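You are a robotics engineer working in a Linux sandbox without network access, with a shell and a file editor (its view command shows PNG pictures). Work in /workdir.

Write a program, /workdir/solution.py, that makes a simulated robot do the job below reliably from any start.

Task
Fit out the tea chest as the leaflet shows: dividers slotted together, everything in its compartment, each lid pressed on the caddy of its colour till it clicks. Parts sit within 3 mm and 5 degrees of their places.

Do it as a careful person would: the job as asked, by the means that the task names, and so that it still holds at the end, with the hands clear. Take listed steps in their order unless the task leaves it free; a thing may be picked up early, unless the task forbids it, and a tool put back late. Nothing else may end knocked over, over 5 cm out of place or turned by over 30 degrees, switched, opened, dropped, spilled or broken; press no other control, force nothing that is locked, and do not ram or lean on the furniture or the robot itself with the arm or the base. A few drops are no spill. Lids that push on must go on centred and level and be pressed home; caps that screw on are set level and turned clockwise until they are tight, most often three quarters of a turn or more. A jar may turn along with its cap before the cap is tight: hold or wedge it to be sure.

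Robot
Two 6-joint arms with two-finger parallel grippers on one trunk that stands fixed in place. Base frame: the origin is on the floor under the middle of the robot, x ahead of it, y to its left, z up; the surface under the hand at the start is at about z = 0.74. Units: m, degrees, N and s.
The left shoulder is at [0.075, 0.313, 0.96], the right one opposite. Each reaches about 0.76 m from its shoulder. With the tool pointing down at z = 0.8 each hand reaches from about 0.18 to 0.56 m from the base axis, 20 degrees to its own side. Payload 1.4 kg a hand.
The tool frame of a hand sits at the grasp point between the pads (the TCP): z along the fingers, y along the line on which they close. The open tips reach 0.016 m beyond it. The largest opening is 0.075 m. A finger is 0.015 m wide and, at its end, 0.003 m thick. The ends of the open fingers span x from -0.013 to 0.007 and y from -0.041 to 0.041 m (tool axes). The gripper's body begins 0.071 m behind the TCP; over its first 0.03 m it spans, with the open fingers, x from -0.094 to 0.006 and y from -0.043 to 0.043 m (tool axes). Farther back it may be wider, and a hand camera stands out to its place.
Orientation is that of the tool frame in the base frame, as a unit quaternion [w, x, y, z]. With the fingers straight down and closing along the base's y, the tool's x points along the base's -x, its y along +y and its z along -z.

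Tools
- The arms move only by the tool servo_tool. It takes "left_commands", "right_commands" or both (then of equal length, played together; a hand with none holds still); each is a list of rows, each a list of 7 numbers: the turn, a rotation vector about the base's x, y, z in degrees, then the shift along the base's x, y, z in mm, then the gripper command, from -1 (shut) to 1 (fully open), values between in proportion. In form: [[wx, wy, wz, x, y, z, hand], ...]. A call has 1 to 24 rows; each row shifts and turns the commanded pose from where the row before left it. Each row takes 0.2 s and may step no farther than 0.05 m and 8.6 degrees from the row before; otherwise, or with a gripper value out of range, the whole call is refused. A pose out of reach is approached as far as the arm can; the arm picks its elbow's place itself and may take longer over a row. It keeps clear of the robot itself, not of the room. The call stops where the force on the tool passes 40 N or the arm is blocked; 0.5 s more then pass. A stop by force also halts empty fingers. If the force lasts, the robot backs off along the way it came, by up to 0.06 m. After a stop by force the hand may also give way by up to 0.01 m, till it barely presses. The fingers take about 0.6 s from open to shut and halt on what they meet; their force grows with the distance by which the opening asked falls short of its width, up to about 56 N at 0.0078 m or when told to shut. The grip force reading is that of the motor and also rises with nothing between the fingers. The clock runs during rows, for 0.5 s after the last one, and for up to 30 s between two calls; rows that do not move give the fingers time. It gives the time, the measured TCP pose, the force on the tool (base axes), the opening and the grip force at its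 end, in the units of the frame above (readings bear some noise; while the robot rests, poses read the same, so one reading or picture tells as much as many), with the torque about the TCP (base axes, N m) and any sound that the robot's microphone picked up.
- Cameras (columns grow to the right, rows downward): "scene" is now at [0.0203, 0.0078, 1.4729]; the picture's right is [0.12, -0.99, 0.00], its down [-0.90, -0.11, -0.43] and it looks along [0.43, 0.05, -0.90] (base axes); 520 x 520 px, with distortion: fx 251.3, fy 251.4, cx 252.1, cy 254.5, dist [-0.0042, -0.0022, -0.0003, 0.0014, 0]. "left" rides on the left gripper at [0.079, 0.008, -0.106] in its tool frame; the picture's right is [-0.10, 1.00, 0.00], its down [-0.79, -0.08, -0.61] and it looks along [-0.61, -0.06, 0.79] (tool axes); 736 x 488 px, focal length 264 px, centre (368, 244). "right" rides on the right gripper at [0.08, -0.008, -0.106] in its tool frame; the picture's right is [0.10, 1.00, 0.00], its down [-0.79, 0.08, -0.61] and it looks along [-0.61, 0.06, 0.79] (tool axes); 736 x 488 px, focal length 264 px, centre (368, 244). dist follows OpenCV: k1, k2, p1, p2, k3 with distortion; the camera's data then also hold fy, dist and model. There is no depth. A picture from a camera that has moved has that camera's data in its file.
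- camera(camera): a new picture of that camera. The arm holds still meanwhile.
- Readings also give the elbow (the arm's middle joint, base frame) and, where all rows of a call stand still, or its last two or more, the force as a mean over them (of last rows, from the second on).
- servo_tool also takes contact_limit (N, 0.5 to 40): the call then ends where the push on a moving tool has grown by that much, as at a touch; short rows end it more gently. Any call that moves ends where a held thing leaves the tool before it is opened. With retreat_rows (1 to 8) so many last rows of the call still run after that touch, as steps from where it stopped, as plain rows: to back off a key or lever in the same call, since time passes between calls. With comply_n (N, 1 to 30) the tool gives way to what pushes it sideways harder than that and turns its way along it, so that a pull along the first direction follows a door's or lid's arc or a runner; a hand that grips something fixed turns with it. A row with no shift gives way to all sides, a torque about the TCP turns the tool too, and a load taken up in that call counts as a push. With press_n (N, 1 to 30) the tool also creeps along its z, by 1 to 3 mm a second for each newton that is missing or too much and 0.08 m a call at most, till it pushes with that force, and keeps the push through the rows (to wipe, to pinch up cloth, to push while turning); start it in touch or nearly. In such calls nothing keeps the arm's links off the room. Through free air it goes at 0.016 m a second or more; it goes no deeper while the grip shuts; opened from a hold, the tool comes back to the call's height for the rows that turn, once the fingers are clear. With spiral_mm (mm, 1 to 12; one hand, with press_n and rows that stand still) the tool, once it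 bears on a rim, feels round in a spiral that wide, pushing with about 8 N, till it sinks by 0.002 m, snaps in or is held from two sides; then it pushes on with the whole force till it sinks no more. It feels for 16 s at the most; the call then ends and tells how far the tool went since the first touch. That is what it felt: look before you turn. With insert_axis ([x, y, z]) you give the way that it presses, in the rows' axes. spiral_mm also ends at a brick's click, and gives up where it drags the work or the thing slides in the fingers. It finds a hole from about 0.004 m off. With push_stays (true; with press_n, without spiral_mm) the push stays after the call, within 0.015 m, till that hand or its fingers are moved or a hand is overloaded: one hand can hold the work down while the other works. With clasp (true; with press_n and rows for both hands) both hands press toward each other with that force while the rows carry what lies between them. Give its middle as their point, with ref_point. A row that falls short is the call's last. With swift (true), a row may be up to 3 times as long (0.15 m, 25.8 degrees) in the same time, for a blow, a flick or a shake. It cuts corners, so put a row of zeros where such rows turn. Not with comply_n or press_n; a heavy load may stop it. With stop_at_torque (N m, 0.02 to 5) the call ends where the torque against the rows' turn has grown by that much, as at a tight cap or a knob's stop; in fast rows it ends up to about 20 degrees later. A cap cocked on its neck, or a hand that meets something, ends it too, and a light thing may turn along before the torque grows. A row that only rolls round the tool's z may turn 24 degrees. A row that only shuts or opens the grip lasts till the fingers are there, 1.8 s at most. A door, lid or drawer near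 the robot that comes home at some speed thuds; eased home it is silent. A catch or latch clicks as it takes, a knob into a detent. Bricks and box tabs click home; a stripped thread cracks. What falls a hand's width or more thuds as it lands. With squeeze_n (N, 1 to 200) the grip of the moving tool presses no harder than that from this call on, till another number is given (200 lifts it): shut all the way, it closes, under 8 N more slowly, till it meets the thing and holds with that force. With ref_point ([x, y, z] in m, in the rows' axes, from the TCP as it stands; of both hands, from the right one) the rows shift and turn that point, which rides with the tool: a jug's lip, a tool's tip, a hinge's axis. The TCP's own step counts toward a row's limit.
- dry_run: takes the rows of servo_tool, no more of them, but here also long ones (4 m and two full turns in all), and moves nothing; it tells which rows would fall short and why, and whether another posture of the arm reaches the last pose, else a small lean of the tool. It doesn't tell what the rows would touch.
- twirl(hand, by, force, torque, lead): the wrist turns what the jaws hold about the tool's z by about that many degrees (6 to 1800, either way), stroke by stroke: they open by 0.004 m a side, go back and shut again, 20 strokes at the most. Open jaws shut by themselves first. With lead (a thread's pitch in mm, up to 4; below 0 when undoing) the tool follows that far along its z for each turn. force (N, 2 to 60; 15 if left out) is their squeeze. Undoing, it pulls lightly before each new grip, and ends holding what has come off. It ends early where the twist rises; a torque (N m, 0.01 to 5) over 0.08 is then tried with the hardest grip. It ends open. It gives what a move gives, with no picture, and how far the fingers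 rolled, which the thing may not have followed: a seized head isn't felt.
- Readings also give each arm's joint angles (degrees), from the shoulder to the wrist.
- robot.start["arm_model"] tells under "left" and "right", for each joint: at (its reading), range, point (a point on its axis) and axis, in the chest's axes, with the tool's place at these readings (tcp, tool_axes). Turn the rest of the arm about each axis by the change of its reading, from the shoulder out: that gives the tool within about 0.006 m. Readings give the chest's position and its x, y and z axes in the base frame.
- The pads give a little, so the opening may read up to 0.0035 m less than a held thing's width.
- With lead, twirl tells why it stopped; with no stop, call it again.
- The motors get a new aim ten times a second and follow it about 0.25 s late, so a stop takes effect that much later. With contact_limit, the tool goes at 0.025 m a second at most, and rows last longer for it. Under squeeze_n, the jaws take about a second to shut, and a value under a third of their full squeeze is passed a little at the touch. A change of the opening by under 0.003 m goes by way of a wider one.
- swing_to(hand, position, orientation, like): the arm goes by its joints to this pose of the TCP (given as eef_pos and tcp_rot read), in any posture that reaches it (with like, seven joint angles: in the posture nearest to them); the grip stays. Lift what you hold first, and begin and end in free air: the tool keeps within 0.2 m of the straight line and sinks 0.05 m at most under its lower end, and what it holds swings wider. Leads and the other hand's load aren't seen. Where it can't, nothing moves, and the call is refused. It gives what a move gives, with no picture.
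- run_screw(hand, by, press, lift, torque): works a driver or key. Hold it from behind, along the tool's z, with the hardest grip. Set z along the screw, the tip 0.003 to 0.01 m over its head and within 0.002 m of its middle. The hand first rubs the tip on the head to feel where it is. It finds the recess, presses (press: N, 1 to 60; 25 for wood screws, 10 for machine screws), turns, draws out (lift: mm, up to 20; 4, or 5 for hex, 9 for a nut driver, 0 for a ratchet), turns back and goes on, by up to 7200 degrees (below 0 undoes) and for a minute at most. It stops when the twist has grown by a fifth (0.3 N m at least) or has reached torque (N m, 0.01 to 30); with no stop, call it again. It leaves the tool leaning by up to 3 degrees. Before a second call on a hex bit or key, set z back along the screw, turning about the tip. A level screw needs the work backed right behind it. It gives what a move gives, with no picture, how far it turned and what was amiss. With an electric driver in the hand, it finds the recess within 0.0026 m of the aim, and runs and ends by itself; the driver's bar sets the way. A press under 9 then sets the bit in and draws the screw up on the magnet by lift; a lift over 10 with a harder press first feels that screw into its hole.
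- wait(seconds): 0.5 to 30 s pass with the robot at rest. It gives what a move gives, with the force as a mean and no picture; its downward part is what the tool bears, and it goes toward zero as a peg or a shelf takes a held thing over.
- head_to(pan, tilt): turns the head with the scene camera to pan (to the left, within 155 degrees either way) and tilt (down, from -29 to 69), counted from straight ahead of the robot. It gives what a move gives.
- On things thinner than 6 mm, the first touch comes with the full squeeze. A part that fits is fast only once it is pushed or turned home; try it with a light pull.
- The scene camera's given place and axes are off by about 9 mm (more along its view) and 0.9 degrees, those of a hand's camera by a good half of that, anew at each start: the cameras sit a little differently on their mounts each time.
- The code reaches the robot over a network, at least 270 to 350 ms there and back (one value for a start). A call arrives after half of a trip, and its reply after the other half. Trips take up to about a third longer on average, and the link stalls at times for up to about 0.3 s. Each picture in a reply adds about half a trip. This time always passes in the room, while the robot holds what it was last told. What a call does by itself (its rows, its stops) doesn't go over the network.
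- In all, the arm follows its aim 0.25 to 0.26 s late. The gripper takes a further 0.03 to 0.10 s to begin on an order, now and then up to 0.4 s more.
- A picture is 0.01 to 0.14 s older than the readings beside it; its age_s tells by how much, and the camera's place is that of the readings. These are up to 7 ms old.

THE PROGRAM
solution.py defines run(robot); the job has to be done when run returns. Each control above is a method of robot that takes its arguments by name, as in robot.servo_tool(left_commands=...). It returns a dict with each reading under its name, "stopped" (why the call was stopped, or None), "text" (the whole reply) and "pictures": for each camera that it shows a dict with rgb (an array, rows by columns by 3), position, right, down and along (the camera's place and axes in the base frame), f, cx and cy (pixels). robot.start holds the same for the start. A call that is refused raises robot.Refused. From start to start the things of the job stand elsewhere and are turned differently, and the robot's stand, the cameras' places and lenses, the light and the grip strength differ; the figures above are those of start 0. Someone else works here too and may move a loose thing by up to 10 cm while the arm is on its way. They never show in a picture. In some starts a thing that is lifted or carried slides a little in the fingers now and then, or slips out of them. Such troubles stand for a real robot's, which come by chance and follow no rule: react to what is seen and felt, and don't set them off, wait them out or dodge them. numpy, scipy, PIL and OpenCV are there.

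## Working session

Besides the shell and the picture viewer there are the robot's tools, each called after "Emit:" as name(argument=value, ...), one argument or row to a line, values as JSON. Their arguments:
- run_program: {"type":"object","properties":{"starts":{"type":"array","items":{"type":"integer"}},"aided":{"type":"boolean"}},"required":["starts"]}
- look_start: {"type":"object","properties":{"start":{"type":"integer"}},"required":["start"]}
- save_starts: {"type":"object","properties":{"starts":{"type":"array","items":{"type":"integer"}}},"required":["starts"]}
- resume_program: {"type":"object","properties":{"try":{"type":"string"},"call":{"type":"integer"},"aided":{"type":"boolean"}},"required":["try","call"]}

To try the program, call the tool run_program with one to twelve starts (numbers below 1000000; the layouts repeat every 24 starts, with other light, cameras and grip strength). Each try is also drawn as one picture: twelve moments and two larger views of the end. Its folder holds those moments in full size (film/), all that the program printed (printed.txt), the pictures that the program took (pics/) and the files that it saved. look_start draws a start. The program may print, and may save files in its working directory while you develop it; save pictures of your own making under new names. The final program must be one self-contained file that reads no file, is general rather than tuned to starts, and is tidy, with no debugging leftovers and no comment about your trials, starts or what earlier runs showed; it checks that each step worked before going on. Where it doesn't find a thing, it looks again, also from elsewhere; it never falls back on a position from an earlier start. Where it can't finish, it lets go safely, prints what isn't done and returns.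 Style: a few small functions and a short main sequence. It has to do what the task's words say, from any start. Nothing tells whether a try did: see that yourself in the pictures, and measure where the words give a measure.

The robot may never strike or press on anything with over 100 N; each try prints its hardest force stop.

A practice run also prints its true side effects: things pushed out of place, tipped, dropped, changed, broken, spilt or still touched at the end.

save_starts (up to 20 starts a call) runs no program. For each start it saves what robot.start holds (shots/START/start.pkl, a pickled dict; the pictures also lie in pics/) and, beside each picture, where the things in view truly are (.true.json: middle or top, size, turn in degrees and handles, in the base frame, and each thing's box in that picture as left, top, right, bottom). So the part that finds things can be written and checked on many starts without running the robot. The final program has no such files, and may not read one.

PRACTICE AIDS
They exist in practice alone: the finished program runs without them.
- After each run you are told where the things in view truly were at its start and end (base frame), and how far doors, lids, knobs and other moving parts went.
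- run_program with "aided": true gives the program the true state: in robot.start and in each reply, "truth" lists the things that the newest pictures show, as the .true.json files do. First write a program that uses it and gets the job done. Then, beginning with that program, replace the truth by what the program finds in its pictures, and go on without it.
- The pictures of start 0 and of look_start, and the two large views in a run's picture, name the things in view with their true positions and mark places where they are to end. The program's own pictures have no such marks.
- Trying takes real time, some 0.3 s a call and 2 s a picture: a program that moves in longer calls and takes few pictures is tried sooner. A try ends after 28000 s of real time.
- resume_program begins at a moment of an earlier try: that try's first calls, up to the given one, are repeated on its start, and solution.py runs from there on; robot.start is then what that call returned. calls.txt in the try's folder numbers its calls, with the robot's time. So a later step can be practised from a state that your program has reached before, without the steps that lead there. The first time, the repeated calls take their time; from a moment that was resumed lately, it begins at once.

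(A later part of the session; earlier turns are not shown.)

```bash
cd /workdir && cat src/h_bench.py src/i_skills.py src/z_main.py zdev.py mk.sh
```

```text
# ---------------------------------------------------------------- the bench

FLOOR, DEPTH, LID_SEAT = 7., 38., 48.
TEAS = ("green", "yellow", "red", "blue", "purple")
ROW = (112, 56, 0, -56, -112)
# The leaflet, in its order: what goes where in the chest.
LEAFLET = (
    [("long divider", "wood", shift(z=FLOOR) @ turn(Z, 90))]
    + [("short divider", "wood", shift(0, y, FLOOR)) for y in (-84, -28, 28, 84)]
    + [("caddy", tea, shift(28, y, FLOOR)) for tea, y in zip(TEAS, ROW)]
    + [("lid", tea, shift(28, y, FLOOR + LID_SEAT)) for tea, y in zip(TEAS, ROW)]
    + [("carton", "pink", shift(-28, 0, FLOOR))]
    + [("jar", colour, shift(-28, y, FLOOR))
       for colour, y in (("amber", -112), ("white", -56), ("white", 56), ("amber", 112))])


class Slot:
    """A place in the chest, and the part that has been put there."""

    def __init__(self, kind, colour, place):
        self.kind, self.colour, self.place, self.part = kind, colour, place, None

    def __str__(self):
        return f"{self.colour} {self.kind} at y = {self.place[Y, 3]:.0f} mm"

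    def filled(self):
        return self.part is not None and self.part.stowed

    def miss(self, chest):
        """How far the part is off its place, in mm; a degree counts as 0.6 mm."""
        off = inv(chest.pose @ self.place) @ self.part.pose
        heading = 0 if self.part.round else abs((heading_of(off) + 45) % 90 - 45)
        return max(norm(place_of(off)), .6 * lean_of(off), .6 * heading)


class Bench:
    """The arms, and what is known of the table: the chest, the parts, and their slots."""

    def __init__(self, robot):
        self.arms = [Arm(robot, "left", 1), Arm(robot, "right", -1)]
        self.slots = [Slot(*entry) for entry in LEAFLET]
        self.parts = [Thing(kind, colour) for kind, colour, _ in LEAFLET]
        self.robot, self.chest, self.bounds = robot, None, None

    def get_to_know(self):
        """Calibrates the arms, and finds the chest, the table's edges and the parts."""
        for arm in self.arms:
            arm.park()
        self.chest = find_chest(self.robot)
        views = survey(self.arms, self.chest, table_spots(self.chest), calibrate(self.arms, self.chest))
        self.bounds = table_bounds(views, self.chest)
        detect(views, [self.chest] + self.parts, self.parts, self.region().T)
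        LOG('bounds', self.bounds - place_of(self.chest.pose), 'missing', [str(part) for part in self.parts if part.pose is None])

    def region(self):
        """The part of the table where things may lie."""
        return np.minimum(self.bounds[:, :2] + [[15, 35], [-35, -35]], 860)

    def search(self, thing):
        """Looks for a thing around where it was last seen, or else all over the table."""
        spots, region = table_spots(self.chest), self.region()
        if thing.last_seen is not None and thing.searches % 2 == 0:
            spots = spots[norm((spots - thing.last_seen)[:, :2]) < 140]
            region = np.clip(thing.last_seen[:2] + [[-180], [180]], *region)
        thing.searches += 1
        for arm in self.arms:
            arm.set_grip(FULL_OPENING)
            arm.park()
        detect(survey(self.arms, self.chest, spots), [self.chest] + self.parts, [thing], region.T)
        LOG('search', thing, None if thing.pose is None else untwist(thing.pose))
        if thing.pose is None:
            raise Setback(f"the {thing} is not to be seen")

    def other(self, arm):
        return self.arms[arm is self.arms[0]]

    def part(self, kind, colour):
        return next(part for part in self.parts if (part.kind, part.colour) == (kind, colour))

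    def solids(self, *but):
        return solids_of([self.chest] + self.parts, but)

    def screens(self, view, *but):
        """All that may hide something from a hand's camera, the other hand included."""
        other = self.other(view.arm)
        return self.solids(*but) + hand_solids(other.tool, other.opening)

    def gap_at(self, pose):
        """By how much the fingers may open wider than a thing at the pose."""
        inside = (abs(place_of(inv(self.chest.pose) @ pose))[:2] < self.chest.size[:2] / 2).all()
        return RELEASE_GAP if inside else PICK_GAP

    def set_chest(self, pose):
        for part in self.parts:
            if part.stowed:
                part.pose = pose @ inv(self.chest.pose) @ part.pose
        self.chest.pose = pose

    def dividers(self):
        return [part for part in self.parts if part.stowed and "divider" in part.kind]

    def chest_edges(self, eye):
        """The edges of the chest, and the far top edges of the dividers in it."""
        edges = self.chest.edges(eye)
        for part in self.dividers():
            seat = inv(self.chest.pose) @ part.pose
            away = -np.sign(apply(inv(seat), eye)[Y])
            ends = apply(seat, np.array([(x * part.size[X], 2 * away, DEPTH) for x in (-.47, .47)]))
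            edges += line(*ends, seat[:3, Y] * away, part.colour)
        return edges

    def chest_in(self, view):
        """The chest's pose as the picture shows it."""
        start = shift(*self.chest.pose[:2, 3], TABLE) @ turn(Z, heading_of(self.chest.pose))
        screens = self.screens(view, self.chest, *self.dividers())
        for slack in (4, 15):
            fit = Fit(view, self.chest_edges, start, start, (slack, slack, 2.5, .4, .4, slack / 3), screens)
            LOG('  chest', view.arm.name, fit.offset, 'q', fit.quality, 'shown', fit.shown, norm(fit.spread.T))
            SHOW(view, fit, 'chest')
            if fit.quality > .55:
                return fit.pose
        raise Setback("the chest is not where it was")

    def look_at_chest(self, arm):
        view = arm.look()
        self.set_chest(self.chest_in(view))
        return view

    def sight(self, view, thing, slack, height):
        """Takes a thing's pose from a picture."""
        fit = refit(view, thing, thing.pose, slack, self.screens(view, thing), height)
        LOG('  sight', thing, step_between(thing.pose, fit.pose), 'q', fit.support, fit.tint, 'shown', fit.shown, norm(fit.spread.T))
        SHOW(view, fit, str(thing))
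        if not fit.found():
            raise thing.lose("is not where it was")
        thing.pose = fit.pose

    def measure(self, arm, watcher=None):
        """Takes from pictures where the chest is, and how the arm's load sits in its fingers."""
        views = [self.look_at_chest(arm)]
        if watcher:
            views.insert(0, watcher.look())
            views[0].pose = self.chest.pose @ inv(self.chest_in(views[0])) @ views[0].pose
        thing, pinch = arm.load[0], arm.tool @ shift(z=PINCH)
        for spread in ((3, .7, 3, .6, 4, .6), (8, 1, 8, 1, 12, 1)):
            seen = False
            for view in views:
                fit = Fit(view, thing.edges, thing.pose, pinch, spread, self.screens(view, thing))
                LOG('  load', thing, 'by', view.arm.name, fit.offset, 'q', fit.support, fit.tint, 'shown', fit.shown, norm(fit.spread.T))
                SHOW(view, fit, 'load')
                if fit.found():
                    thing.pose, spread, seen = fit.pose, fit.spread, True
            if seen:
                arm.load = thing, inv(arm.tool) @ thing.pose
                TRUTH('held', self, thing)
                return views[-1]
        raise Setback(f"the {thing} is not to be seen in the fingers")


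# ---------------------------------------------------------------- taking and placing

def take(bench, arm, plan):
    """Looks at the thing from above and from close by, and grips it."""
    thing = plan.thing
    bench.other(arm).park()
    arm.set_grip(FULL_OPENING)
    arm.travel(arm.raised(plan.taking(arm)[2], CRUISE))
    bench.sight(arm.look(), thing, 8, 4)
    cost, way, grasp = plan.taking(arm)
    LOG('take', thing, arm.name, cost, 'tilt', 180 - lean_of(grasp), 180 - lean_of(way), 'at', untwist(thing.pose))
    if np.isinf(cost):
        raise Setback(f"the {arm.name} hand cannot get at the {thing}")
    thing.pose = grasp @ inv(way)
    opening = thing.size[Y] + bench.gap_at(thing.pose)
    tips = apply(grasp, finger_sections(opening)[:, 0].reshape(-1, 3))[:, Z].min()
    above = shift(z=2 * thing.middle()[Z, 3] - thing.bottom(thing.pose) + 9 - tips)
    arm.set_grip(opening)
    if norm(step_between(arm.tool, grasp)[3:]) > 15:
        arm.travel(above @ grasp)
    else:
        arm.slide(above @ grasp)
    bench.sight(arm.look(), thing, 3, 2)
    grasp = thing.pose @ way
    arm.settle(above @ grasp, bench.gap_at(thing.pose) / 7, 5)
    arm.slide(grasp, 8)
    arm.settle(grasp, 1.5, 3)
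    arm.grip_now(0)
    LOG('gripped', thing, arm.opening, step_between(grasp, arm.tool))
    if abs(arm.opening - thing.size[Y] * .95) > 1 + thing.size[Y] * .1:
        arm.grip_now(opening)
        raise thing.lose("was missed")
    thing.stowed = False
    arm.load = thing, twist(untwist(inv(arm.tool) @ grasp) * [1, 0, 1, 0, 1, 0]) @ inv(way)


def let_go(bench, arm, stowed=False):
    """Opens the fingers as far as there is room, and draws the hand up."""
    thing, arm.load = arm.load[0], None
    thing.stowed = stowed
    arm.grip_now(thing.size[Y] + bench.gap_at(thing.pose))
    arm.move(arm.line(arm.aim, arm.raised(arm.tool, CRUISE), 10))


def put_down(bench, arm, pose):
    """Puts the load on the table."""
    thing = arm.load[0]
    arm.travel(arm.holding(shift(z=10) @ pose))
    arm.lean(arm.holding(shift(z=-2.5) @ pose), pace=4)
    let_go(bench, arm)
    thing.pose = shift(*(place_of(thing.pose) - place_of(pose))[:2]) @ pose


class Placing:
    """An arm bringing its load to a seat, which is a pose in the chest."""

    def __init__(self, bench, arm, seat):
        self.bench, self.arm, self.seat, self.thing = bench, arm, seat, arm.load[0]

    def at(self, offset):
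        """The tool pose at which the load is off its seat by the offset."""
        return self.arm.holding(self.bench.chest.pose @ self.seat @ offset)

    def over(self, height):
        return self.at(shift(z=height))

    def offset(self):
        return inv(self.bench.chest.pose @ self.seat) @ self.thing.pose

    def heights(self):
        """How high both ends of the load's foot are over the seat."""
        return apply(self.offset(), np.outer((-.5, .5), (self.thing.size[X], 0, 0)))[:, Z]

    def watcher(self):
        """Brings the other hand's camera to where it sees the load and the chest well."""
        watcher, holder = self.bench.other(self.arm), hand_solids(self.arm.tool, self.arm.opening)
        points = np.vstack([self.thing.corners(), self.bench.chest.corners()])
        tools = vantages(watcher, self.bench.chest)
        eyes = place_of(tools @ watcher.mount)
        merits = 300 * in_sight(watcher, tools, points).mean(1) - norm(eyes - points.mean(0))
        merits -= 1e3 * (distances(apply(tools, hand_points(FULL_OPENING)[::2]), holder + self.thing.solids()).min(1) < 60)
        best = np.argsort(-merits)[:40]
        watcher.set_grip(FULL_OPENING)
        watcher.travel(tools[max(best, key=lambda k: merits[k] - 300 * hidden(eyes[k], points, holder).mean())])
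        return watcher

    def slot_in(self):
        """Feels a divider's near end into its groove, then its far end, and pushes it down."""
        bench, arm, length = self.bench, self.arm, self.thing.size[X]

        def tipped(along, near, far, aside=0., sway=0.):
            return self.at(shift(along - length / 2, aside, DEPTH + near) @ turn(Z, np.degrees(sway / length))
                           @ turn(Y, np.degrees((near - far) / length)) @ shift(x=length / 2))

        watcher = self.watcher()
        for _ in range(4):
            arm.slide(tipped(1, 6, 17), 8)
            bench.measure(arm, watcher)
            LOG('hover', untwist(self.offset()), self.heights() - DEPTH)
            arm.settle(tipped(1, 3, 14))
            arm.lean(*[tipped(1, near, near + 11, aside) for near, aside in ((0, 0), (-1.5, 1), (-3, -1), (-7, 0))],
                     tipped(-2.5, -7, 4), pace=2)
            arm.lean(*[tipped(-2, -7, far, 0, sway) for far, sway in ((1, 0), (-1, 2), (-3, -2), (-5, 2), (-8, 0))], pace=2)
            bench.measure(arm, watcher)
            LOG('entered', untwist(self.offset()), self.heights() - DEPTH)
            if self.heights().max() < DEPTH - 4:
                break
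        else:
            raise Setback(f"the {self.thing} does not find its grooves")
        arm.lean(self.over(-3), pace=3)
        LOG('down', untwist(self.offset()), self.heights())
        let_go(bench, arm)
        self.thing.pose = bench.chest.pose @ self.seat
        view = bench.look_at_chest(watcher)
        self.thing.pose = bench.chest.pose @ self.seat
        fit = Fit(view, self.thing.edges, self.thing.pose, self.thing.middle(), (.5, .5, 4, .5, 3, .3),
                  bench.screens(view, self.thing))
        SHOW(view, fit, 'seated')
        self.thing.pose = fit.pose
        LOG('seated', untwist(self.offset()), self.heights(), fit.quality, fit.shown)
        if fit.quality < .4 or self.heights().max() > 2.5:
            raise Setback(f"the {self.thing} has not gone home")
        self.thing.pose, self.thing.stowed = bench.chest.pose @ self.seat, True

    def lower_in(self):
        """Lowers a caddy, a jar or the carton into its compartment."""
        self.arm.slide(self.over(DEPTH + 7))
        self.bench.measure(self.arm)
        self.arm.settle(self.over(DEPTH + 4))
        self.arm.lean(self.over(DEPTH - 9), pace=4)
        if self.heights().mean() > DEPTH - 4:
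            raise Setback(f"the {self.thing} has caught on an edge")
        self.arm.slide(self.over(3), 8)

    def press_on(self, view):
        """Sets a lid on its caddy, and presses it till it clicks."""
        bench, arm, caddy = self.bench, self.arm, self.bench.part("caddy", self.thing.colour)

        def on_caddy(height):
            return self.at(shift(*place_of(inv(bench.chest.pose @ self.seat) @ caddy.pose)[:2], height))

        bench.sight(view, caddy, 2, .5)
        arm.slide(on_caddy(19))
        bench.measure(arm)
        arm.settle(on_caddy(15), .4)
        TRUTH('over', bench, self.thing)
        arm.clicked = False
        arm.lean(on_caddy(1), pace=2)
        LOG('on caddy', untwist(self.offset()))
        TRUTH('on', bench, self.thing)
        for force in (6, 12, 18, 24, 30):
            if not arm.clicked:
                arm.press(force)
                LOG('pressed', untwist(self.offset()))
                TRUTH('pressed', bench, self.thing)
        arm.lean(on_caddy(1), pace=2)
        if not arm.clicked:
            raise Setback(f"the {self.thing} does not click")

    def set_down(self):
        """Centres the load on its seat, lets it go, and looks where it has come to rest."""
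        bench, thing = self.bench, self.thing
        bench.look_at_chest(self.arm)
        self.arm.settle(self.over(1.5), .4)
        LOG('release', untwist(self.offset()))
        rest = shift(*self.offset()[:2, 3])
        let_go(bench, self.arm, stowed=True)
        thing.pose = bench.chest.pose @ self.seat @ rest
        check(bench, bench.look_at_chest(self.arm), thing)


def check(bench, view, thing):
    """Takes from a picture where a part stands in the chest; a lid has its caddy with it."""
    bench.sight(view, thing, 2.5, .5)
    if thing.kind == "lid":
        bench.part("caddy", thing.colour).pose = thing.pose @ shift(z=-LID_SEAT)
    TRUTH('stowed', bench, thing)


# ---------------------------------------------------------------- the job

TOLERANCE = 2.


def choose(bench, slot):
    """The arm and the plan that fill the slot most easily."""
    parts = [part for part in bench.parts if (part.kind, part.colour) == (slot.kind, slot.colour)]
    parts = [slot.part] if slot.filled() else [part for part in parts if not part.stowed]
    if all(part.pose is None for part in parts):
        bench.search(max(parts, key=lambda part: part.last_seen is not None))
    plans = [Plan(bench, part, bench.chest.pose @ slot.place) for part in parts if part.pose is not None]
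    options = [(plan.taking(arm)[0], arm, plan) for plan in plans for arm in bench.arms]
    cost, arm, plan = min(options, key=lambda option: option[0])
    LOG('PLAN', slot, arm.name, cost)
    if np.isinf(cost):
        raise plan.thing.lose("is out of reach")
    return arm, plan


def advance(bench, slot):
    """Brings the slot's part one step on: to a stop on the table, into the chest, or to rights."""
    arm, amending = next((arm for arm in bench.arms if arm.load), None), slot.filled()
    if arm:
        plan = Plan(bench, arm.load[0], bench.chest.pose @ slot.place)
    else:
        arm, plan = choose(bench, slot)
        take(bench, arm, plan)
    pose, final = plan.destination(arm)
    if final and not amending:
        arm.travel(arm.raised(arm.holding(pose), CRUISE))
        view = bench.measure(arm)
        plan.poses[0] = bench.chest.pose @ slot.place
        pose, final = plan.destination(arm)
    LOG('destination', final, untwist(pose), 'tilt', 180 - lean_of(arm.holding(pose)))
    if not final:
        return put_down(bench, arm, pose)
    slot.part = plan.thing
    placing = Placing(bench, arm, slot.place @ turn(Z, heading_of(inv(plan.poses[0]) @ pose)))
    if "divider" in slot.kind:
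        return placing.slot_in()
    if not amending:
        placing.press_on(view) if slot.kind == "lid" else placing.lower_in()
    placing.set_down()


def fill(bench, slot):
    """Works on a slot till its part sits well. Tells whether it does."""
    for _ in range(10):
        if slot.filled() and slot.miss(bench.chest) < TOLERANCE + 3 * (slot.kind == "caddy"):
            LOG('DONE', slot, slot.miss(bench.chest))
            return True
        try:
            advance(bench, slot)
        except Setback as setback:
            LOG('SETBACK', setback)
            print(f"Trying again: {setback}.")
    return False


def run(robot):
    bench = Bench(robot)
    bench.get_to_know()
    for slot in MODE(bench.slots):
        if not fill(bench, slot):
            print(f"Not done: {slot}")
            break
    for arm in bench.arms:
        arm.park()


import pickle, time, traceback
_out = open('out.txt', 'w'); _clock = [0, 0, 0]; _last = [None, None]
np.set_printoptions(precision=2, suppress=True, linewidth=200)
def LOG(*a):
    print('[%d p%d t%d]' % tuple(_clock), *['%.2f' % x if isinstance(x, float) else x for x in a], file=_out, flush=True)
class Recorder:
    def __init__(s, robot):
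        s._r = robot; s.start = robot.start; s.Refused = robot.Refused; s.f = open('log.pkl', 'wb'); s.put('start', {}, robot.start)
    def put(s, name, kw, r):
        r = dict(r)
        if r.get('pictures'): r['pictures'] = {c: {k: v for k, v in p.items() if k != 'rgb' or name == 'start'} for c, p in r['pictures'].items()}
        pickle.dump((name, kw, r), s.f); s.f.flush()
    def __getattr__(s, name):
        def call(**kw):
            r = getattr(s._r, name)(**kw); _last[0] = r; _clock[0] += 1; _clock[1] += name == 'camera'; _clock[2] = r.get('clock', _clock[2]); s.put(name, kw, r)
            if name != 'camera':
                extra = [l for l in r['text'].split('\n') if not l.startswith(('clock', 'left_', 'right_', 'chest ', 'head ', 'left joints', 'right joints', 'stops so far'))]
                if extra: LOG('TEXT', *extra)
            return r
        return call
_run = run
def run(robot):
    t, c = time.time(), time.process_time(); _last[1] = robot.start
    try: _run(Recorder(robot))
    except Exception: LOG(traceback.format_exc()); print(traceback.format_exc()[-300:])
    LOG('real', time.time() - t, 'cpu', time.process_time() - c)
_shown = [None, 0]
def SHOW(view, fit, text):
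    if _shown[0] is not view: _shown[:] = [view, 0, view.rgb[:, :, ::-1].copy()]
    im = _shown[2]; _shown[1] += 1
    if hasattr(fit, 'debug'):
        px, n, fo, w, sh, miss = fit.debug
        for u, ww, s, m in zip(px + view.centre, w, sh, miss):
            if s: cv2.circle(im, tuple(np.round(u * 8).astype(int).tolist()), 5, (0, 255, 0) if ww > 0 and abs(m) < .8 else (255, 0, 255), -1, cv2.LINE_AA, 3)
    cv2.putText(im, 'p%d %s q%.2f' % (_clock[1], text, fit.quality), (3, 15 * _shown[1]), 0, .5, (0, 255, 255))
    cv2.imwrite('f%03d.jpg' % _clock[1], im)

def TRUTH(tag, bench, thing):
    rel = untwist(inv(bench.chest.pose) @ thing.pose)
    T = [t for t in (_last[0].get('truth') or []) if t['name'].startswith({'amber': 'honey', 'white': 'creamer', 'wood': 'long'}.get(thing.colour, thing.colour)) or t['name'] == 'long divider']
    LOG('TRUTH', tag, thing, rel, [(t['name'], t['centre'], t['yaw'], t['tilt']) for t in T])
def MODE(slots):
    import os
    LOG('cwd', os.getcwd())
    n = [k for k in range(24) if pickle.load(open(f'/workdir/shots/{k}/start.pkl', 'rb'))['left_eef_pos'] == _last[1]['left_eef_pos']]
    LOG('start', n)
    return slots[5:8] + slots[10:13] + slots[15:] if n and n[0] in (0, 1, 8, 13) else slots
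# usage: sh mk.sh [main file]
cat src/[a-y]_*.py ${1:-src/z_main.py} zdev.py > solution.py; python3 -m py_compile solution.py
```

```bash
cd /workdir && cat dev.py mock2.py rp.py lg.sh sh.py t9.py; ls runs; ls /tmp/*.pkl
```

```text
import glob,pickle,sys,time,json,os
def LOG(*a): print(*["%.2f"%x if isinstance(x,float) else x for x in a]) if VERB[0] else 0
VERB=[1]
def SHOW(*a): pass
def TRUTH(*a): pass
def MODE(s): return s
exec(''.join(open(f).read() for f in sorted(glob.glob('/workdir/src/[a-y]_*.py'))))
from data import load
from sheet import sheet, Image
np.set_printoptions(precision=2,suppress=True,linewidth=170)
NOM={'left':twist([79,8,-106,-28.46,-31.35,91.75]),'right':twist([80,-8,-106,-30.63,-27.68,81.06])}
def campose(p):
    T=shift(*np.array(p['position'])*1000); T[:3,:3]=Rotation.from_matrix(np.c_[p['right'],p['down'],p['along']]).as_matrix(); return T
def whiteof(rgb):
    a=rgb[::4,::4].reshape(-1,3).astype(float); l=a.sum(1); return np.median(a[l>np.percentile(l,80)],0)
def draw(view,fits,box=None,sc=1,text=''):
    im=np.clip(255*np.clip(view.rgb/view.white*.8,0,1)**.75,0,255).astype('u1'); im[view.covered>0]=im[view.covered>0]*.8+[0,0,50]
    if box is None: box=(0,0,im.shape[1],im.shape[0])
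    if isinstance(box,int):
        c=np.median(fits[0].debug[0]+view.centre,0).astype(int); c=np.clip(c,box,[im.shape[1]-box,im.shape[0]-box]); box=(c[0]-box,c[1]-box,c[0]+box,c[1]+box)
    im=cv2.resize(im[box[1]:box[3],box[0]:box[2]],None,fx=sc,fy=sc,interpolation=cv2.INTER_CUBIC)
    for f in fits:
        if not hasattr(f,'debug'): continue
        px,n,fo,w,sh,miss=f.debug; px=px+view.centre
        for u,ww,s,m in zip(px,w,sh,miss):
            if s: cv2.circle(im,tuple(np.round(((u+.5-box[:2])*sc-.5)*8).astype(int).tolist()),8 if sc>1 else 5,(0,255,0) if ww>0 and abs(m)<.8 else (255,0,255),-1,cv2.LINE_AA,3)
    cv2.putText(im,text,(3,12),0,.4,(0,255,255))
    return Image.fromarray(im)
def readlog(run):
    out=[]; f=open(f'/workdir/runs/{run}/log.pkl','rb')
    try:
        while True: out.append(pickle.load(f))
    except Exception: pass
    files=[x for x in sorted(glob.glob(f'/workdir/runs/{run}/pics/*.png'),key=lambda x:int(x.split('/')[-1].split('_')[0])) if not x.split('/')[-1].startswith('000_')]
    k=0
    for e in out:
        if e[0]=='camera' and k<len(files): e[2]['file']=files[k]; k+=1
    return out
class End(BaseException): pass
class Replay:
    """gives the recorded replies in order"""
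    class Refused(Exception): pass
    def __init__(s,run,stop=None): s.log=readlog(run); s.start=s.log[0][2]; s.i=0; s.stop=stop or len(s.log)-1; s.truth={}
    def __getattr__(s,name):
        def call(**kw):
            if s.i>=s.stop: raise End()
            if name!=s.log[s.i+1][0]:
                if name=='camera':
                    while s.log[s.i+1][0]!='camera': s.i+=1
                else: return s.last
            s.i+=1; n,k,r=s.log[s.i]
            if n=='camera':
                c=k['camera']; r=dict(r); r['pictures']={c:dict(r['pictures'][c],rgb=cv2.imread(r['file'])[:,:,::-1].copy())}
            else: s.last=r
            return r
        return call
def truths(run):
    T={}
    for n,k,r in readlog(run):
        for t in r.get('truth') or []: T[t['name'],tuple(np.round(t['centre'],2))]=t
    return list(T.values())
def thing_of(t):
    n=t['name']; w=n.split()
    th=Thing('lid',w[0]) if 'lid' in n else Thing('caddy',w[0]) if 'caddy' in n else Thing('jar','amber' if 'honey' in n else 'white') if 'jar' in n else Thing('carton','pink') if 'carton' in n else Thing(n,'wood') if 'divider' in n else None
    if th: th.pose=shift(*np.multiply(t['centre'],1000))@turn(Z,t['yaw'])@shift(z=-th.size[2]/2); th.tilt=t['tilt']
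    return th
def surveyed(run):
    Arm.move=lambda s,p:s.rebase()
    r=Replay(run); arms=[Arm(r,'left',1),Arm(r,'right',-1)]
    for a in arms: a.park()
    chest=find_chest(r); views=calibrate(arms,chest)
    while len(views)<24:
        try: 
            nxt=[e for e in r.log[r.i+1:] if e[0]=='camera' and e[1]['camera']!='scene'][0]
        except IndexError: break
        a=arms[nxt[1]['camera']=='right']; views.append(a.look())
    return r,arms,chest,views
from mock import *
import dev
exec(open('src/z_main.py').read(),dev.__dict__)
L=pickle.load(open('layouts.pkl','rb')); start=readlog('010_start0')[0][2]
def layout(k):
    T={(t['name'],tuple(np.round(t['centre'],2))):t for t in L[k]}
    for f in glob.glob(f'shots/{k}/pics/*.true.json'):
        j=json.load(open(f)); j=j if isinstance(j,list) else [v for v in j.values() if isinstance(v,list) and v and isinstance(v[0],dict)][0]
        for t in j:
            if not any(n==t['name'] and norm(np.array(c)-t['centre'])<.02 for n,c in T): T[t['name'],tuple(np.round(t['centre'],2))]=t
    out=[]
    for t in T.values():
        th=thing_of(t)
        if not th: continue
        if th.kind=='lid': th.pose=shift(*th.pose[:2,3],t['foot_top_z'][0]*1000+(4 if t['tilt'] else 0))
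        if t['tilt']>60: th.pose=th.middle()@turn(X,90)@shift(z=-th.size[2]/2)
        out.append(th)
    return out
def go(k):
    R=Mock(start); dev.Fit=FakeFit; dev.FRICTION[:]=0; dev.SOFTNESS[:]=0; b=dev.Bench(R); b.parts=layout(k)
    ld=b.part('long divider','wood'); b.chest=Thing('chest','brown',shift(ld.pose[0,3]+25.5,ld.pose[1,3]-213,740)); c=place_of(b.chest.pose)
    b.bounds=c+np.array([[-232,-600,0],[485,600,1000]])
    for a in b.arms: a.white=np.ones(3)
    ev=[]; cur=[None]
    R.width=lambda n:cur[0].size[1]-1
    def take(bench,arm,plan):
        cur[0]=plan.thing; _take(bench,arm,plan); ev.append('%s%d'%(arm.name[0],180-lean_of(arm.tool)))
    def let_go(bench,arm,stowed=False):
        ev.append('>%d '%(180-lean_of(arm.tool))); _let(bench,arm,stowed)
    _take,_let,_press=dev.take,dev.let_go,dev.Arm.press; dev.take,dev.let_go=take,let_go
    dev.Arm.press=lambda s,f:setattr(s,'clicked',True)
    def search(th): raise KeyError
    b.search=search; t=time.process_time(); out=[]
    for a in b.arms: a.park()
    for s in b.slots:
        ev.clear()
        try: ok=dev.fill(b,s)
        except (KeyError,ValueError): ok=None
        if ok is None and not any((p.kind,p.colour)==(s.kind,s.colour) and not p.stowed for p in b.parts): continue
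        out.append(('' if ok else '**')+s.colour[:2]+s.kind[:2]+':'+''.join(ev).strip().replace(' ',','))
    print(k,c[:2].round(),' '.join(out),'calls',R.calls,'pics',R.pics,'rows',R.rows,'cpu %d'%(time.process_time()-t),flush=True)
    dev.take,dev.let_go,dev.Arm.press=_take,_let,_press
VERB[0]=int(os.environ.get('V',0))
for k in sys.argv[1:]: go(int(k))
# rp.py run stop : replays a run with its own solution.py, and saves every SHOWn fit to /tmp/rp_<run>.pkl
import sys,pickle,dev,types
from dev import Replay,End,np
run,stop=sys.argv[1],int(sys.argv[2])
src=open(f'runs/{run}/solution.py').read().split('import pickle, time, traceback')[0]
m=types.ModuleType('m'); exec(src,m.__dict__); R=Replay(run,stop); out=[]; B=[]
m.LOG=lambda *a:0; m.TRUTH=lambda *a:0
m.MODE=lambda slots:slots[5:8]+slots[10:13]+slots[15:] if run in('012_start0','012_start1','012_start8','012_start13') else slots
_init=m.Fit.__init__
def init(s,view,edges_of,start,pivot,spread,solids=()): s.args=dict(start=start,pivot=pivot,spread=spread,solids=solids); _init(s,view,edges_of,start,pivot,spread,solids)
m.Fit.__init__=init
_b=m.Bench.__init__
def binit(s,r): _b(s,r); B.append(s)
m.Bench.__init__=binit
def SHOW(view,fit,text):
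    b=B[0]; a=view.arm
    out.append(dict(call=R.i,pic=sum(e[0]=='camera' for e in R.log[:R.i+1]),text=text,file=[e[2]['file'] for e in R.log[:R.i+1] if e[0]=='camera' and e[1]['camera']==a.name][-1],arm=a.name,pose=view.pose,white=view.white,tool=a.tool,opening=a.opening,fit=fit.pose,q=fit.quality,chest=b.chest.pose,
      load=a.load and (a.load[0].kind,a.load[0].colour,a.load[1]),stowed=[(p.kind,p.colour,p.pose) for p in b.parts if p.stowed],**fit.args))
m.SHOW=SHOW
try: m.run(R)
except End: pass
except Exception as e: print('exc',e)
pickle.dump(out,open(f'/tmp/rp_{run}.pkl','wb')); print(run,len(out))
# lg.sh run from-call to-call
awk -v a=$2 -v b=$3 '{n=substr($1,2)+0} n>=a&&n<=b' runs/$1/out.txt | grep -v -e examine -e fingers -e ' survey ' -e nudge | sed -E "s/  +/ /g; s/\[ /[/g" | cut -c1-${W:-210}
import sys
from sheet import *
# sh.py run cols scale n n n  (f-pictures; n may be n:x0,y0,x1,y1)
run,cols,sc=sys.argv[1],int(sys.argv[2]),float(sys.argv[3]); ims=[]
import glob,os
for a in sys.argv[4:]:
    if '/' in a: run,a=a.split('/')
    n,_,box=a.partition(':'); f=f'runs/{run}/f{int(n):03d}.jpg'
    if not os.path.exists(f): f=[x for x in sorted(glob.glob(f'runs/{run}/pics/*.png'),key=lambda x:int(x.split('/')[-1].split('_')[0])) if '/000_' not in x][int(n)-1]
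    im=Image.open(f).convert('RGB')
    if box: im=im.crop(tuple(map(int,box.split(','))))
    ims.append(im.resize((int(im.width*sc),int(im.height*sc)),Image.BICUBIC))
sheet(ims,cols,'v/a.png')
from dev import *
L=pickle.load(open('layouts.pkl','rb')); D={}
for run in ('008_start25','008_start29','008_start32','008_start39','008_start41','008_start43','009_start0','009_start2','009_start5','009_start6'):
    VERB[0]=0; r,arms,chest,views=surveyed(run); k=int(run.split('start')[1])%24
    T=[th for th in map(thing_of,L[k]) if th]; ld=[t for t in T if 'long' in t.kind][0]; G=chest.pose@inv(ld.pose@shift(25.5,-213,-8))
    for t in T: t.pose=G@t.pose
    for v in views: v.arm=None
    D[run]=(chest,views,T,table_bounds(views,chest))
    for v in views: v.sketches={}
    pickle.dump(D[run],open(f'/tmp/sv_{run}.pkl','wb')); D={}
002_start1
004_start0
005_start0
005_start2
005_start20
005_start5
006_start0
006_start20
007_start0
008_start25
008_start29
008_start32
008_start39
008_start41
008_start43
009_start0
009_start2
009_start5
009_start6
010_start0
010_start2
010_start5
010_start6
011_start0
011_start24
012_start0
012_start1
012_start13
012_start2
012_start22
012_start5
012_start6
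012_start8
/tmp/calls.pkl
/tmp/rp_012_start5.pkl
/tmp/rp_012_start6.pkl
/tmp/sv_008_start25.pkl
/tmp/sv_008_start29.pkl
/tmp/sv_008_start32.pkl
/tmp/sv_008_start39.pkl
/tmp/sv_008_start41.pkl
/tmp/sv_008_start43.pkl
/tmp/sv_009_start0.pkl
/tmp/sv_009_start2.pkl
/tmp/sv_009_start5.pkl
/tmp/sv_009_start6.pkl
```

```bash
cd /workdir && W=190 sh lg.sh 012_start5 48 150 | head -150
```

```text
[49 p22 t111] move right 7 miss [0. 0.34 -2.79 0.15 0.87 0.07] F [1.1 1. 0. ]
[51 p23 t114] move right 8 miss [0.6 -2.13 3.74 0.1 -0.83 0.19] F [-0.4 -0.9 0. ]
[53 p24 t116] move right 6 miss [-0.84 -1.1 -2.3 -0.15 0.38 0.03] F [0.9 1. 0.3]
[55 p25 t121] move right 17 miss [-0.79 4.24 4.29 -0.1 0.38 -0.12] F [0.4 1.3 -0.1]
[55 p25 t121] bounds [[-234. -598. 0.]
[55 p25 t121] cwd /workdir/runs/012_start5
[55 p25 t121] start [5]
[55 p25 t121] PLAN wood long divider at y = 0 mm left 0.63
[56 p25 t154] move left 9 miss [4.34 -1.65 -0.9 -0.07 -0.86 -0.33] F [-2.5 0.1 0.4]
[57 p26 t154] sight wood long divider [-0.66 -2.02 0.86 -0.73 -0.02 -0.36] q 0.91 0.91 shown 0.89 [1.05 0.34 3.71 0.24 0.54 0.11]
[57 p26 t154] take wood long divider left 0.63 tilt 1.24 0.00 at [480.38 344.12 747.47 -0.84 -0.91 -0.28]
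[58 p26 t156] move left 3 miss [-3.1 0.14 0.4 0. 0.55 0.26] F [-1.9 -0.9 0.5]
[59 p27 t156] sight wood long divider [0.43 1.72 -0.22 -0.22 0.02 0.21] q 0.84 0.93 shown 0.74 [0.82 0.33 1.94 0.23 0.48 0.11]
[62 p27 t161] move left 4 miss [0.23 2.11 -1.18 -0.3 0.11 0.17] F [0. -1. 0.9]
[66 p27 t165] gripped wood long divider 2.90 [-1.44 -0.94 -2.44 0.09 0.32 0.27]
[67 p27 t170] move left 19 miss [0.92 -1.17 1.83 -0.27 -0.26 0.03] F [-3.6 1.5 -1. ]
[68 p28 t170] chest left [-0.09 1.56 -1.07 0.15 0.02 -0.11] q 0.99 shown 0.63 [0.36 0.33 0.41 0.15 0.31 0.12]
[68 p28 t170] load wood long divider by left [-0.7 -0. 1.08 0.19 0.78 0.01] q 0.93 0.99 shown 0.21 [1.07 0.4 2.37 0.35 0.82 0.46]
[68 p28 t170] TRUTH held wood long divider [0.94 -1.96 92.7 0.29 0.34 -89.88] [('long divider', [0.514, 0.132, 0.855], -90.0, 1)]
[68 p28 t170] destination True [504.41 132.87 745.93 0.1 0.13 -90.26] tilt 0.37
[69 p28 t175] move right 18 miss [0.27 -0.26 -1.95 0.16 -0.22 0.11] F [-0.6 -2. -0.1]
[70 p28 t178] move left 6 miss [-0.79 1.92 -1.77 0.41 0.35 0.25] F [0.6 0. 0.5]
[71 p29 t178] chest left [1.01 1.79 -0.94 -0.02 -0.04 0.3 ] q 0.97 shown 0.61 [0.35 0.32 0.38 0.14 0.24 0.12]
[72 p30 t178] chest right [-0.25 -3.02 0.1 -0.05 -0.06 -0.35] q 0.83 shown 0.71 [0.35 0.33 0.35 0.12 0.17 0.14]
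[72 p30 t178] load wood long divider by right [0.12 -0.17 -2.07 -0.85 0.55 -0.63] q 0.90 0.94 shown 0.91 [0.52 0.56 0.39 0.47 0.18 0.38]
[72 p30 t178] load wood long divider by left [0.39 0.45 0.15 0.33 -0.1 0.26] q 0.61 0.99 shown 0.21 [0.39 0.34 0.47 0.33 0.17 0.24]
[72 p30 t178] TRUTH held wood long divider [-1.14 1.27 54.79 -0.91 -0.9 -89.74] [('long divider', [0.51, 0.135, 0.816], -90.0, 2)]
[72 p30 t178] hover [-1.27 -1.14 47.79 -0.01 -1.15 0.26] [6.95 12.63]
[75 p30 t184] lean left 10 miss [-0.08 -2.71 0.36 -0.33 -0.36 -0.35] F [-2.7 -1.1 -1. ] [0.09, -0.07, 0.03]
[76 p30 t186] lean left 5 miss [-0.25 -3.66 -0.16 -1.16 -0.2 -0.41] F [-2.6 0.1 1.1] [-0.23, 0.01, -0.01]
[77 p31 t186] chest left [-0.83 -0.83 -1.58 0.23 -0.02 -0.18] q 0.99 shown 0.60 [0.35 0.32 0.37 0.13 0.22 0.12]
[78 p32 t186] chest right [0.53 -2.21 0.2 -0.08 -0.14 -0.17] q 0.85 shown 0.70 [0.35 0.33 0.35 0.12 0.17 0.14]
[78 p32 t186] load wood long divider by right [-0.42 -0.27 -0.08 -1.03 0.33 -0.47] q 0.86 0.92 shown 0.88 [0.52 0.57 0.43 0.48 0.2 0.38]
[78 p32 t186] load wood long divider by left [0.36 0.33 0.1 0.39 -0.08 0.19] q 0.64 0.93 shown 0.16 [0.49 0.34 0.49 0.36 0.18 0.27]
[78 p32 t186] TRUTH held wood long divider [0.28 0.24 39.9 -0.21 -1.2 -89.98] [('long divider', [0.511, 0.134, 0.801], -91.0, 2)]
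[78 p32 t186] entered [-0.24 0.28 32.9 0.63 -0.89 0.02] [-7.31 -2.9 ]
[79 p32 t189] move left 2 miss [-0.29 -1.04 -0.32 -0.46 -0.05 -0.21] F [2.3 -0.4 -1.1]
[80 p33 t189] chest left [0.53 0.51 -0.57 -0.02 -0.04 0.18] q 0.99 shown 0.61 [0.35 0.32 0.37 0.14 0.23 0.12]
[81 p34 t189] chest right [-0.04 -2.79 0.12 -0.04 -0.05 -0.32] q 0.82 shown 0.71 [0.35 0.33 0.35 0.12 0.17 0.14]
[81 p34 t189] load wood long divider by right [-0.46 -0.65 -0.19 -0.35 -0.1 -0.22] q 0.92 0.93 shown 0.94 [0.52 0.54 0.38 0.46 0.17 0.38]
[81 p34 t189] load wood long divider by left [0.32 0.52 0.1 0.46 -0.1 0.27] q 0.68 0.99 shown 0.21 [0.38 0.35 0.47 0.35 0.17 0.25]
[81 p34 t189] TRUTH held wood long divider [-1.76 -1.47 56.33 -2.17 -1.79 -90.4 ] [('long divider', [0.509, 0.133, 0.817], -91.0, 3)]
[81 p34 t189] hover [1.47 -1.76 49.33 -0.24 -2.52 -0.42] [5.11 17.55]
[86 p34 t197] lean left 10 miss [0.99 -2.56 -0.33 0.05 -0.41 -0.19] F [1.7 -1.9 -0.2] [0.06, -0.02, 0.05]
[87 p34 t199] lean left 5 miss [1.23 -3.64 0.5 -0.92 0.08 -0.09] F [-2.7 0.9 0.5] [-0.19, -0.02, 0.01]
[88 p35 t199] chest left [-0.68 -0.63 -1.54 0.17 0.03 -0.29] q 0.98 shown 0.59 [0.35 0.32 0.37 0.14 0.23 0.12]
[89 p36 t199] chest right [0.85 -2.02 0.15 -0.06 -0.13 -0.07] q 0.84 shown 0.71 [0.35 0.33 0.35 0.12 0.17 0.14]
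[89 p36 t199] load wood long divider by right [-0.28 -0.39 0.13 -0.93 0.18 -0.31] q 0.82 0.92 shown 0.88 [0.52 0.58 0.43 0.49 0.19 0.38]
[89 p36 t199] load wood long divider by left [0.27 0.49 0.06 0.44 -0.09 0.22] q 0.55 0.91 shown 0.16 [0.51 0.34 0.5 0.39 0.18 0.27]
[89 p36 t199] TRUTH held wood long divider [1.65 0.07 40.26 -0.34 -0.76 -89.69] [('long divider', [0.512, 0.134, 0.802], -91.0, 2)]
[89 p36 t199] entered [-0.07 1.65 33.26 0.27 -0.7 0.31] [-6.48 -3. ]
[90 p36 t202] move left 2 miss [0.93 -0.49 -1.52 0.49 -0.03 -0.15] F [2. -1.1 -2.2]
[91 p37 t202] chest left [0.87 1.33 -0.53 0.04 0.01 0.3 ] q 0.98 shown 0.61 [0.35 0.32 0.37 0.14 0.23 0.12]
[92 p38 t202] chest right [-0.13 -3.27 0.1 -0.05 -0.07 -0.36] q 0.82 shown 0.70 [0.35 0.33 0.35 0.12 0.17 0.14]
[92 p38 t202] load wood long divider by right [-0.46 -0.63 -0.28 -0.2 0.01 -0.17] q 0.91 0.93 shown 0.94 [0.52 0.55 0.38 0.46 0.17 0.38]
[92 p38 t202] load wood long divider by left [0.44 0.53 0.13 0.52 -0.11 0.29] q 0.61 0.97 shown 0.21 [0.41 0.34 0.47 0.35 0.17 0.25]
[92 p38 t202] TRUTH held wood long divider [-1.39 -0.89 53.22 -1.73 -0.84 -90.63] [('long divider', [0.51, 0.133, 0.814], -91.0, 3)]
[92 p38 t202] hover [0.89 -1.39 46.22 -0.57 -1.64 -0.64] [4.18 12.27]
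[97 p38 t211] lean left 11 miss [1.19 -1.78 6.1 -0.18 -0.46 0.1 ] F [3. -1.8 1. ] [0.15, 0.07, 0.02]
[98 p38 t213] lean left 5 miss [1.13 -2.24 5.72 -0.92 -0.06 -0.13] F [-7.7 1.3 0.7] [0.05, 0.0, 0.04]
[99 p39 t213] chest left [-0.33 -0.34 -1.72 0.15 -0.01 -0.17] q 0.98 shown 0.60 [0.35 0.32 0.37 0.14 0.23 0.12]
[100 p40 t213] chest right [0.18 -2.88 0.14 -0.08 -0.11 -0.25] q 0.83 shown 0.71 [0.35 0.33 0.35 0.12 0.17 0.14]
[100 p40 t213] load wood long divider by right [-0.42 -0.53 0.01 -0.64 0.26 -0.44] q 0.91 0.93 shown 0.91 [0.52 0.57 0.41 0.47 0.19 0.38]
[100 p40 t213] load wood long divider by left [0.45 0.62 0.11 0.64 -0.13 0.33] q 0.61 0.94 shown 0.21 [0.39 0.34 0.48 0.35 0.18 0.26]
[100 p40 t213] TRUTH held wood long divider [1.34 1.09 45.92 -0.51 -0.48 -89.82] [('long divider', [0.512, 0.135, 0.807], -91.0, 2)]
[100 p40 t213] entered [-1.09 1.34 38.92 -0.02 -0.63 0.18] [-0.64 2.49]
[101 p40 t216] move left 2 miss [0.67 0.27 -0.55 -0.02 0.45 0.35] F [-9.4 0. -0.8]
[102 p41 t216] chest left [0.08 0.33 -0.39 -0.03 0.03 0.15] q 0.98 shown 0.61 [0.35 0.32 0.37 0.14 0.23 0.12]
[103 p42 t216] chest right [0.07 -3.25 0.08 -0.05 -0.06 -0.34] q 0.84 shown 0.71 [0.35 0.33 0.35 0.12 0.16 0.14]
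[103 p42 t216] load wood long divider by right [-0.39 -0.59 -0.26 -0.37 -0.05 -0.17] q 0.90 0.93 shown 0.94 [0.52 0.55 0.38 0.46 0.17 0.38]
[103 p42 t216] load wood long divider by left [0.43 0.52 0.14 0.42 -0.11 0.3 ] q 0.54 0.98 shown 0.21 [0.41 0.35 0.47 0.35 0.17 0.25]
[103 p42 t216] TRUTH held wood long divider [1.2 -0.13 56.22 -2.04 -1.44 -89.9 ] [('long divider', [0.513, 0.134, 0.817], -91.0, 3)]
[103 p42 t216] hover [0.13 1.2 49.22 -0.38 -2.22 0.09] [5.74 16.7 ]
[107 p42 t223] lean left 10 miss [1.39 -2.74 5.46 -0.24 -1.15 -0.12] F [6.1 -1.7 1.9] [0.1, 0.07, 0.03]
[108 p42 t225] lean left 5 miss [1.24 -2.99 5.7 -0.82 -0.76 -0.44] F [-2. 0. 1.] [-0.03, 0.07, -0.01]
[109 p43 t225] chest left [-0.29 -0.79 -1.39 0.16 -0.02 -0.18] q 0.99 shown 0.60 [0.35 0.32 0.37 0.14 0.23 0.12]
[110 p44 t225] chest right [0.45 -2.35 0.11 -0.07 -0.1 -0.21] q 0.82 shown 0.70 [0.35 0.33 0.35 0.12 0.17 0.14]
[110 p44 t225] load wood long divider by right [-0.39 -0.53 0.07 -0.65 0.22 -0.32] q 0.86 0.93 shown 0.90 [0.52 0.55 0.4 0.46 0.19 0.38]
[110 p44 t225] load wood long divider by left [0.31 0.57 0.07 0.58 -0.11 0.27] q 0.64 0.95 shown 0.21 [0.39 0.34 0.48 0.35 0.18 0.26]
[110 p44 t225] TRUTH held wood long divider [0.49 0.7 45.62 0.01 -1.03 -90.36] [('long divider', [0.511, 0.135, 0.807], -91.0, 1)]
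[110 p44 t225] entered [-0.7 0.49 38.62 0.66 -0.64 -0.36] [-0.96 2.21]
[110 p44 t225] SETBACK the wood long divider does not find its grooves
[111 p44 t229] move left 6 miss [-0.12 -0.42 1.82 -0.36 -0.64 -0.07] F [-2.8 0.6 -0.4]
[112 p45 t229] chest left [-0.44 -1.15 -0.93 0.11 -0.02 -0.09] q 1.00 shown 0.64 [0.36 0.33 0.41 0.15 0.29 0.12]
[112 p45 t229] load wood long divider by left [-0.32 -0.1 1.46 0.55 -1.03 0.21] q 0.75 0.94 shown 0.21 [1.07 0.41 2.38 0.34 0.79 0.52]
[112 p45 t229] TRUTH held wood long divider [-0.54 1.07 96.53 -1.04 -0.96 -90.12] [('long divider', [0.511, 0.136, 0.857], -91.0, 1)]
[112 p45 t229] destination True [504.36 133.09 746.07 0.1 0.07 -90.24] tilt 0.47
[113 p45 t232] move right 6 miss [0.14 -3.9 -0.17 -0.15 -0.17 -0.3 ] F [-1.7 -3.4 0.2]
[114 p45 t234] move left 6 miss [-0.01 1.89 -0.9 0.22 0.11 -0.34] F [-1. -0.1 -0.8]
[115 p46 t234] chest left [0.96 1.72 -1.32 0.02 -0.03 0.23] q 0.97 shown 0.61 [0.35 0.32 0.38 0.14 0.24 0.12]
[116 p47 t234] chest right [-1.41 -3.66 -0.22 -0.07 -0.1 -0.21] q 0.85 shown 0.73 [0.34 0.33 0.38 0.13 0.15 0.12]
[116 p47 t234] load wood long divider by right [0.12 0.42 -1.06 -0.63 2.05 -1.23] q 0.77 0.82 shown 0.87 [0.44 0.38 0.42 0.41 0.25 0.35]
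[116 p47 t234] load wood long divider by left [-0.27 0.15 -0.13 0.36 0.06 -0.07] q 0.57 0.94 shown 0.21 [0.46 0.36 0.51 0.33 0.25 0.33]
[116 p47 t234] TRUTH held wood long divider [0.76 1.46 52.25 0.16 0.27 -89.28] [('long divider', [0.509, 0.135, 0.816], -91.0, 2)]
[116 p47 t234] hover [-1.46 0.76 45.25 -0.07 0.28 0.72] [7.93 6.57]
[125 p47 t246] lean left 10 miss [-0.52 -2.5 5.97 -0.19 -0.23 -0.18] F [-1.2 -0.5 0.6] [0.14, 0.02, 0.07]
[126 p47 t248] lean left 5 miss [-0.4 -1.78 6.02 -0.85 -0.09 0.01] F [-9. -0.2 0.9] [0.09, -0.08, 0.02]
[127 p48 t248] chest left [-0.24 0.01 -1.9 0.17 -0.01 -0.15] q 0.98 shown 0.61 [0.35 0.32 0.37 0.14 0.22 0.12]
[128 p49 t248] chest right [-1.16 -3.52 -0.3 -0.02 -0.05 -0.02] q 0.82 shown 0.87 [0.34 0.33 0.36 0.13 0.13 0.12]
[128 p49 t248] load wood long divider by right [0.21 -0.24 -0.3 0.6 -0.39 0.28] q 0.77 0.85 shown 0.88 [0.42 0.39 0.41 0.39 0.27 0.36]
[128 p49 t248] load wood long divider by left [0.14 0.16 0.07 0.02 -0.06 0.09] q 0.82 0.96 shown 0.21 [0.4 0.35 0.5 0.26 0.26 0.33]
[128 p49 t248] TRUTH held wood long divider [-1.92 0.47 46.7 -1.33 -0.46 -90.41] [('long divider', [0.508, 0.135, 0.809], -92.0, 2)]
[128 p49 t248] entered [-0.47 -1.92 39.7 -0.56 -1.14 -0.42] [-1.11 4.52]
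[129 p49 t251] move left 2 miss [-1.42 0.32 -1.39 -0. 0.22 -0.22] F [1. 0.2 -2.7]
[130 p50 t251] chest left [0.56 0.03 -0.47 -0.05 -0.06 0.17] q 0.99 shown 0.62 [0.35 0.32 0.37 0.14 0.22 0.12]
[131 p51 t251] chest right [-1.7 -3.6 -0.06 -0.07 -0.14 -0.23] q 0.87 shown 0.73 [0.34 0.33 0.38 0.13 0.15 0.12]
[131 p51 t251] load wood long divider by right [-0.21 0.21 0.46 -0.61 0.75 -0.86] q 0.77 0.86 shown 0.88 [0.43 0.38 0.41 0.41 0.24 0.34]
[131 p51 t251] load wood long divider by left [-0.21 0.1 -0.11 0.37 0.07 -0.09] q 0.64 0.95 shown 0.21 [0.4 0.36 0.5 0.32 0.24 0.32]
[131 p51 t251] TRUTH held wood long divider [-0.59 0.58 51.5 -1.06 -0.79 -89.48] [('long divider', [0.507, 0.135, 0.816], -92.0, 3)]
[131 p51 t251] hover [-0.58 -0.59 44.5 -0.17 -1.18 0.52] [3.59 9.41]
[137 p51 t261] lean left 11 miss [0.48 -3.04 -0.32 -0.11 -0.46 -0.52] F [2. -1.9 -0.3] [0.12, 0.03, 0.05]
[138 p51 t263] lean left 5 miss [0.49 -3.03 -0.75 -1.16 -0.05 -0.16] F [-2.3 1.2 -0.1] [-0.05, -0.03, -0.03]
[139 p52 t263] chest left [-0.77 -0.2 -1.28 0.18 -0.07 -0.15] q 0.99 shown 0.61 [0.34 0.32 0.36 0.13 0.2 0.12]
[140 p53 t263] chest right [-0.98 -3.14 -0.43 0.01 0.1 -0.03] q 0.85 shown 0.86 [0.34 0.33 0.35 0.12 0.13 0.12]
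[140 p53 t263] load wood long divider by right [0.87 -0.35 -0.65 1.08 -1.16 1.24] q 0.86 0.84 shown 0.86 [0.39 0.39 0.43 0.4 0.24 0.33]
[140 p53 t263] load wood long divider by left [0.18 -0.14 0.08 -0. -0.06 0.06] q 0.82 0.93 shown 0.16 [0.45 0.35 0.51 0.3 0.24 0.31]
[140 p53 t263] TRUTH held wood long divider [-3.32 0.49 42.78 -2.76 -0.85 -91.39] [('long divider', [0.508, 0.135, 0.804], -92.0, 3)]
[140 p53 t263] entered [-0.49 -3.32 35.78 -1.21 -2.29 -1.41] [-7.91 3.46]
[141 p53 t266] move left 2 miss [-0.96 -1.14 -4.41 -0.47 0.38 -0.45] F [2.6 -0.4 -1. ]
[142 p54 t266] chest left [-0.05 -1.43 -0.59 0.04 -0.11 -0.05] q 0.97 shown 0.61 [0.35 0.32 0.37 0.14 0.22 0.12]
[143 p55 t266] chest right [-1.03 -1.75 -0.04 -0.09 -0.15 0. ] q 0.84 shown 0.73 [0.34 0.33 0.39 0.13 0.15 0.12]
[143 p55 t266] load wood long divider by right [-1.03 0.25 0.3 -0.68 0.97 -0.95] q 0.72 0.88 shown 0.86 [0.44 0.39 0.41 0.41 0.29 0.38]
[143 p55 t266] load wood long divider by left [0.05 0.16 0. -0.05 -0.08 0.12] q 0.75 0.97 shown 0.21 [0.42 0.36 0.5 0.28 0.28 0.35]
[143 p55 t266] TRUTH held wood long divider [0.11 -0.21 50.25 -1.05 -1.42 -89.56] [('long divider', [0.508, 0.135, 0.814], -92.0, 3)]
[143 p55 t266] hover [0.21 0.11 43.25 0.24 -1.58 0.44] [1.35 9.15]
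```

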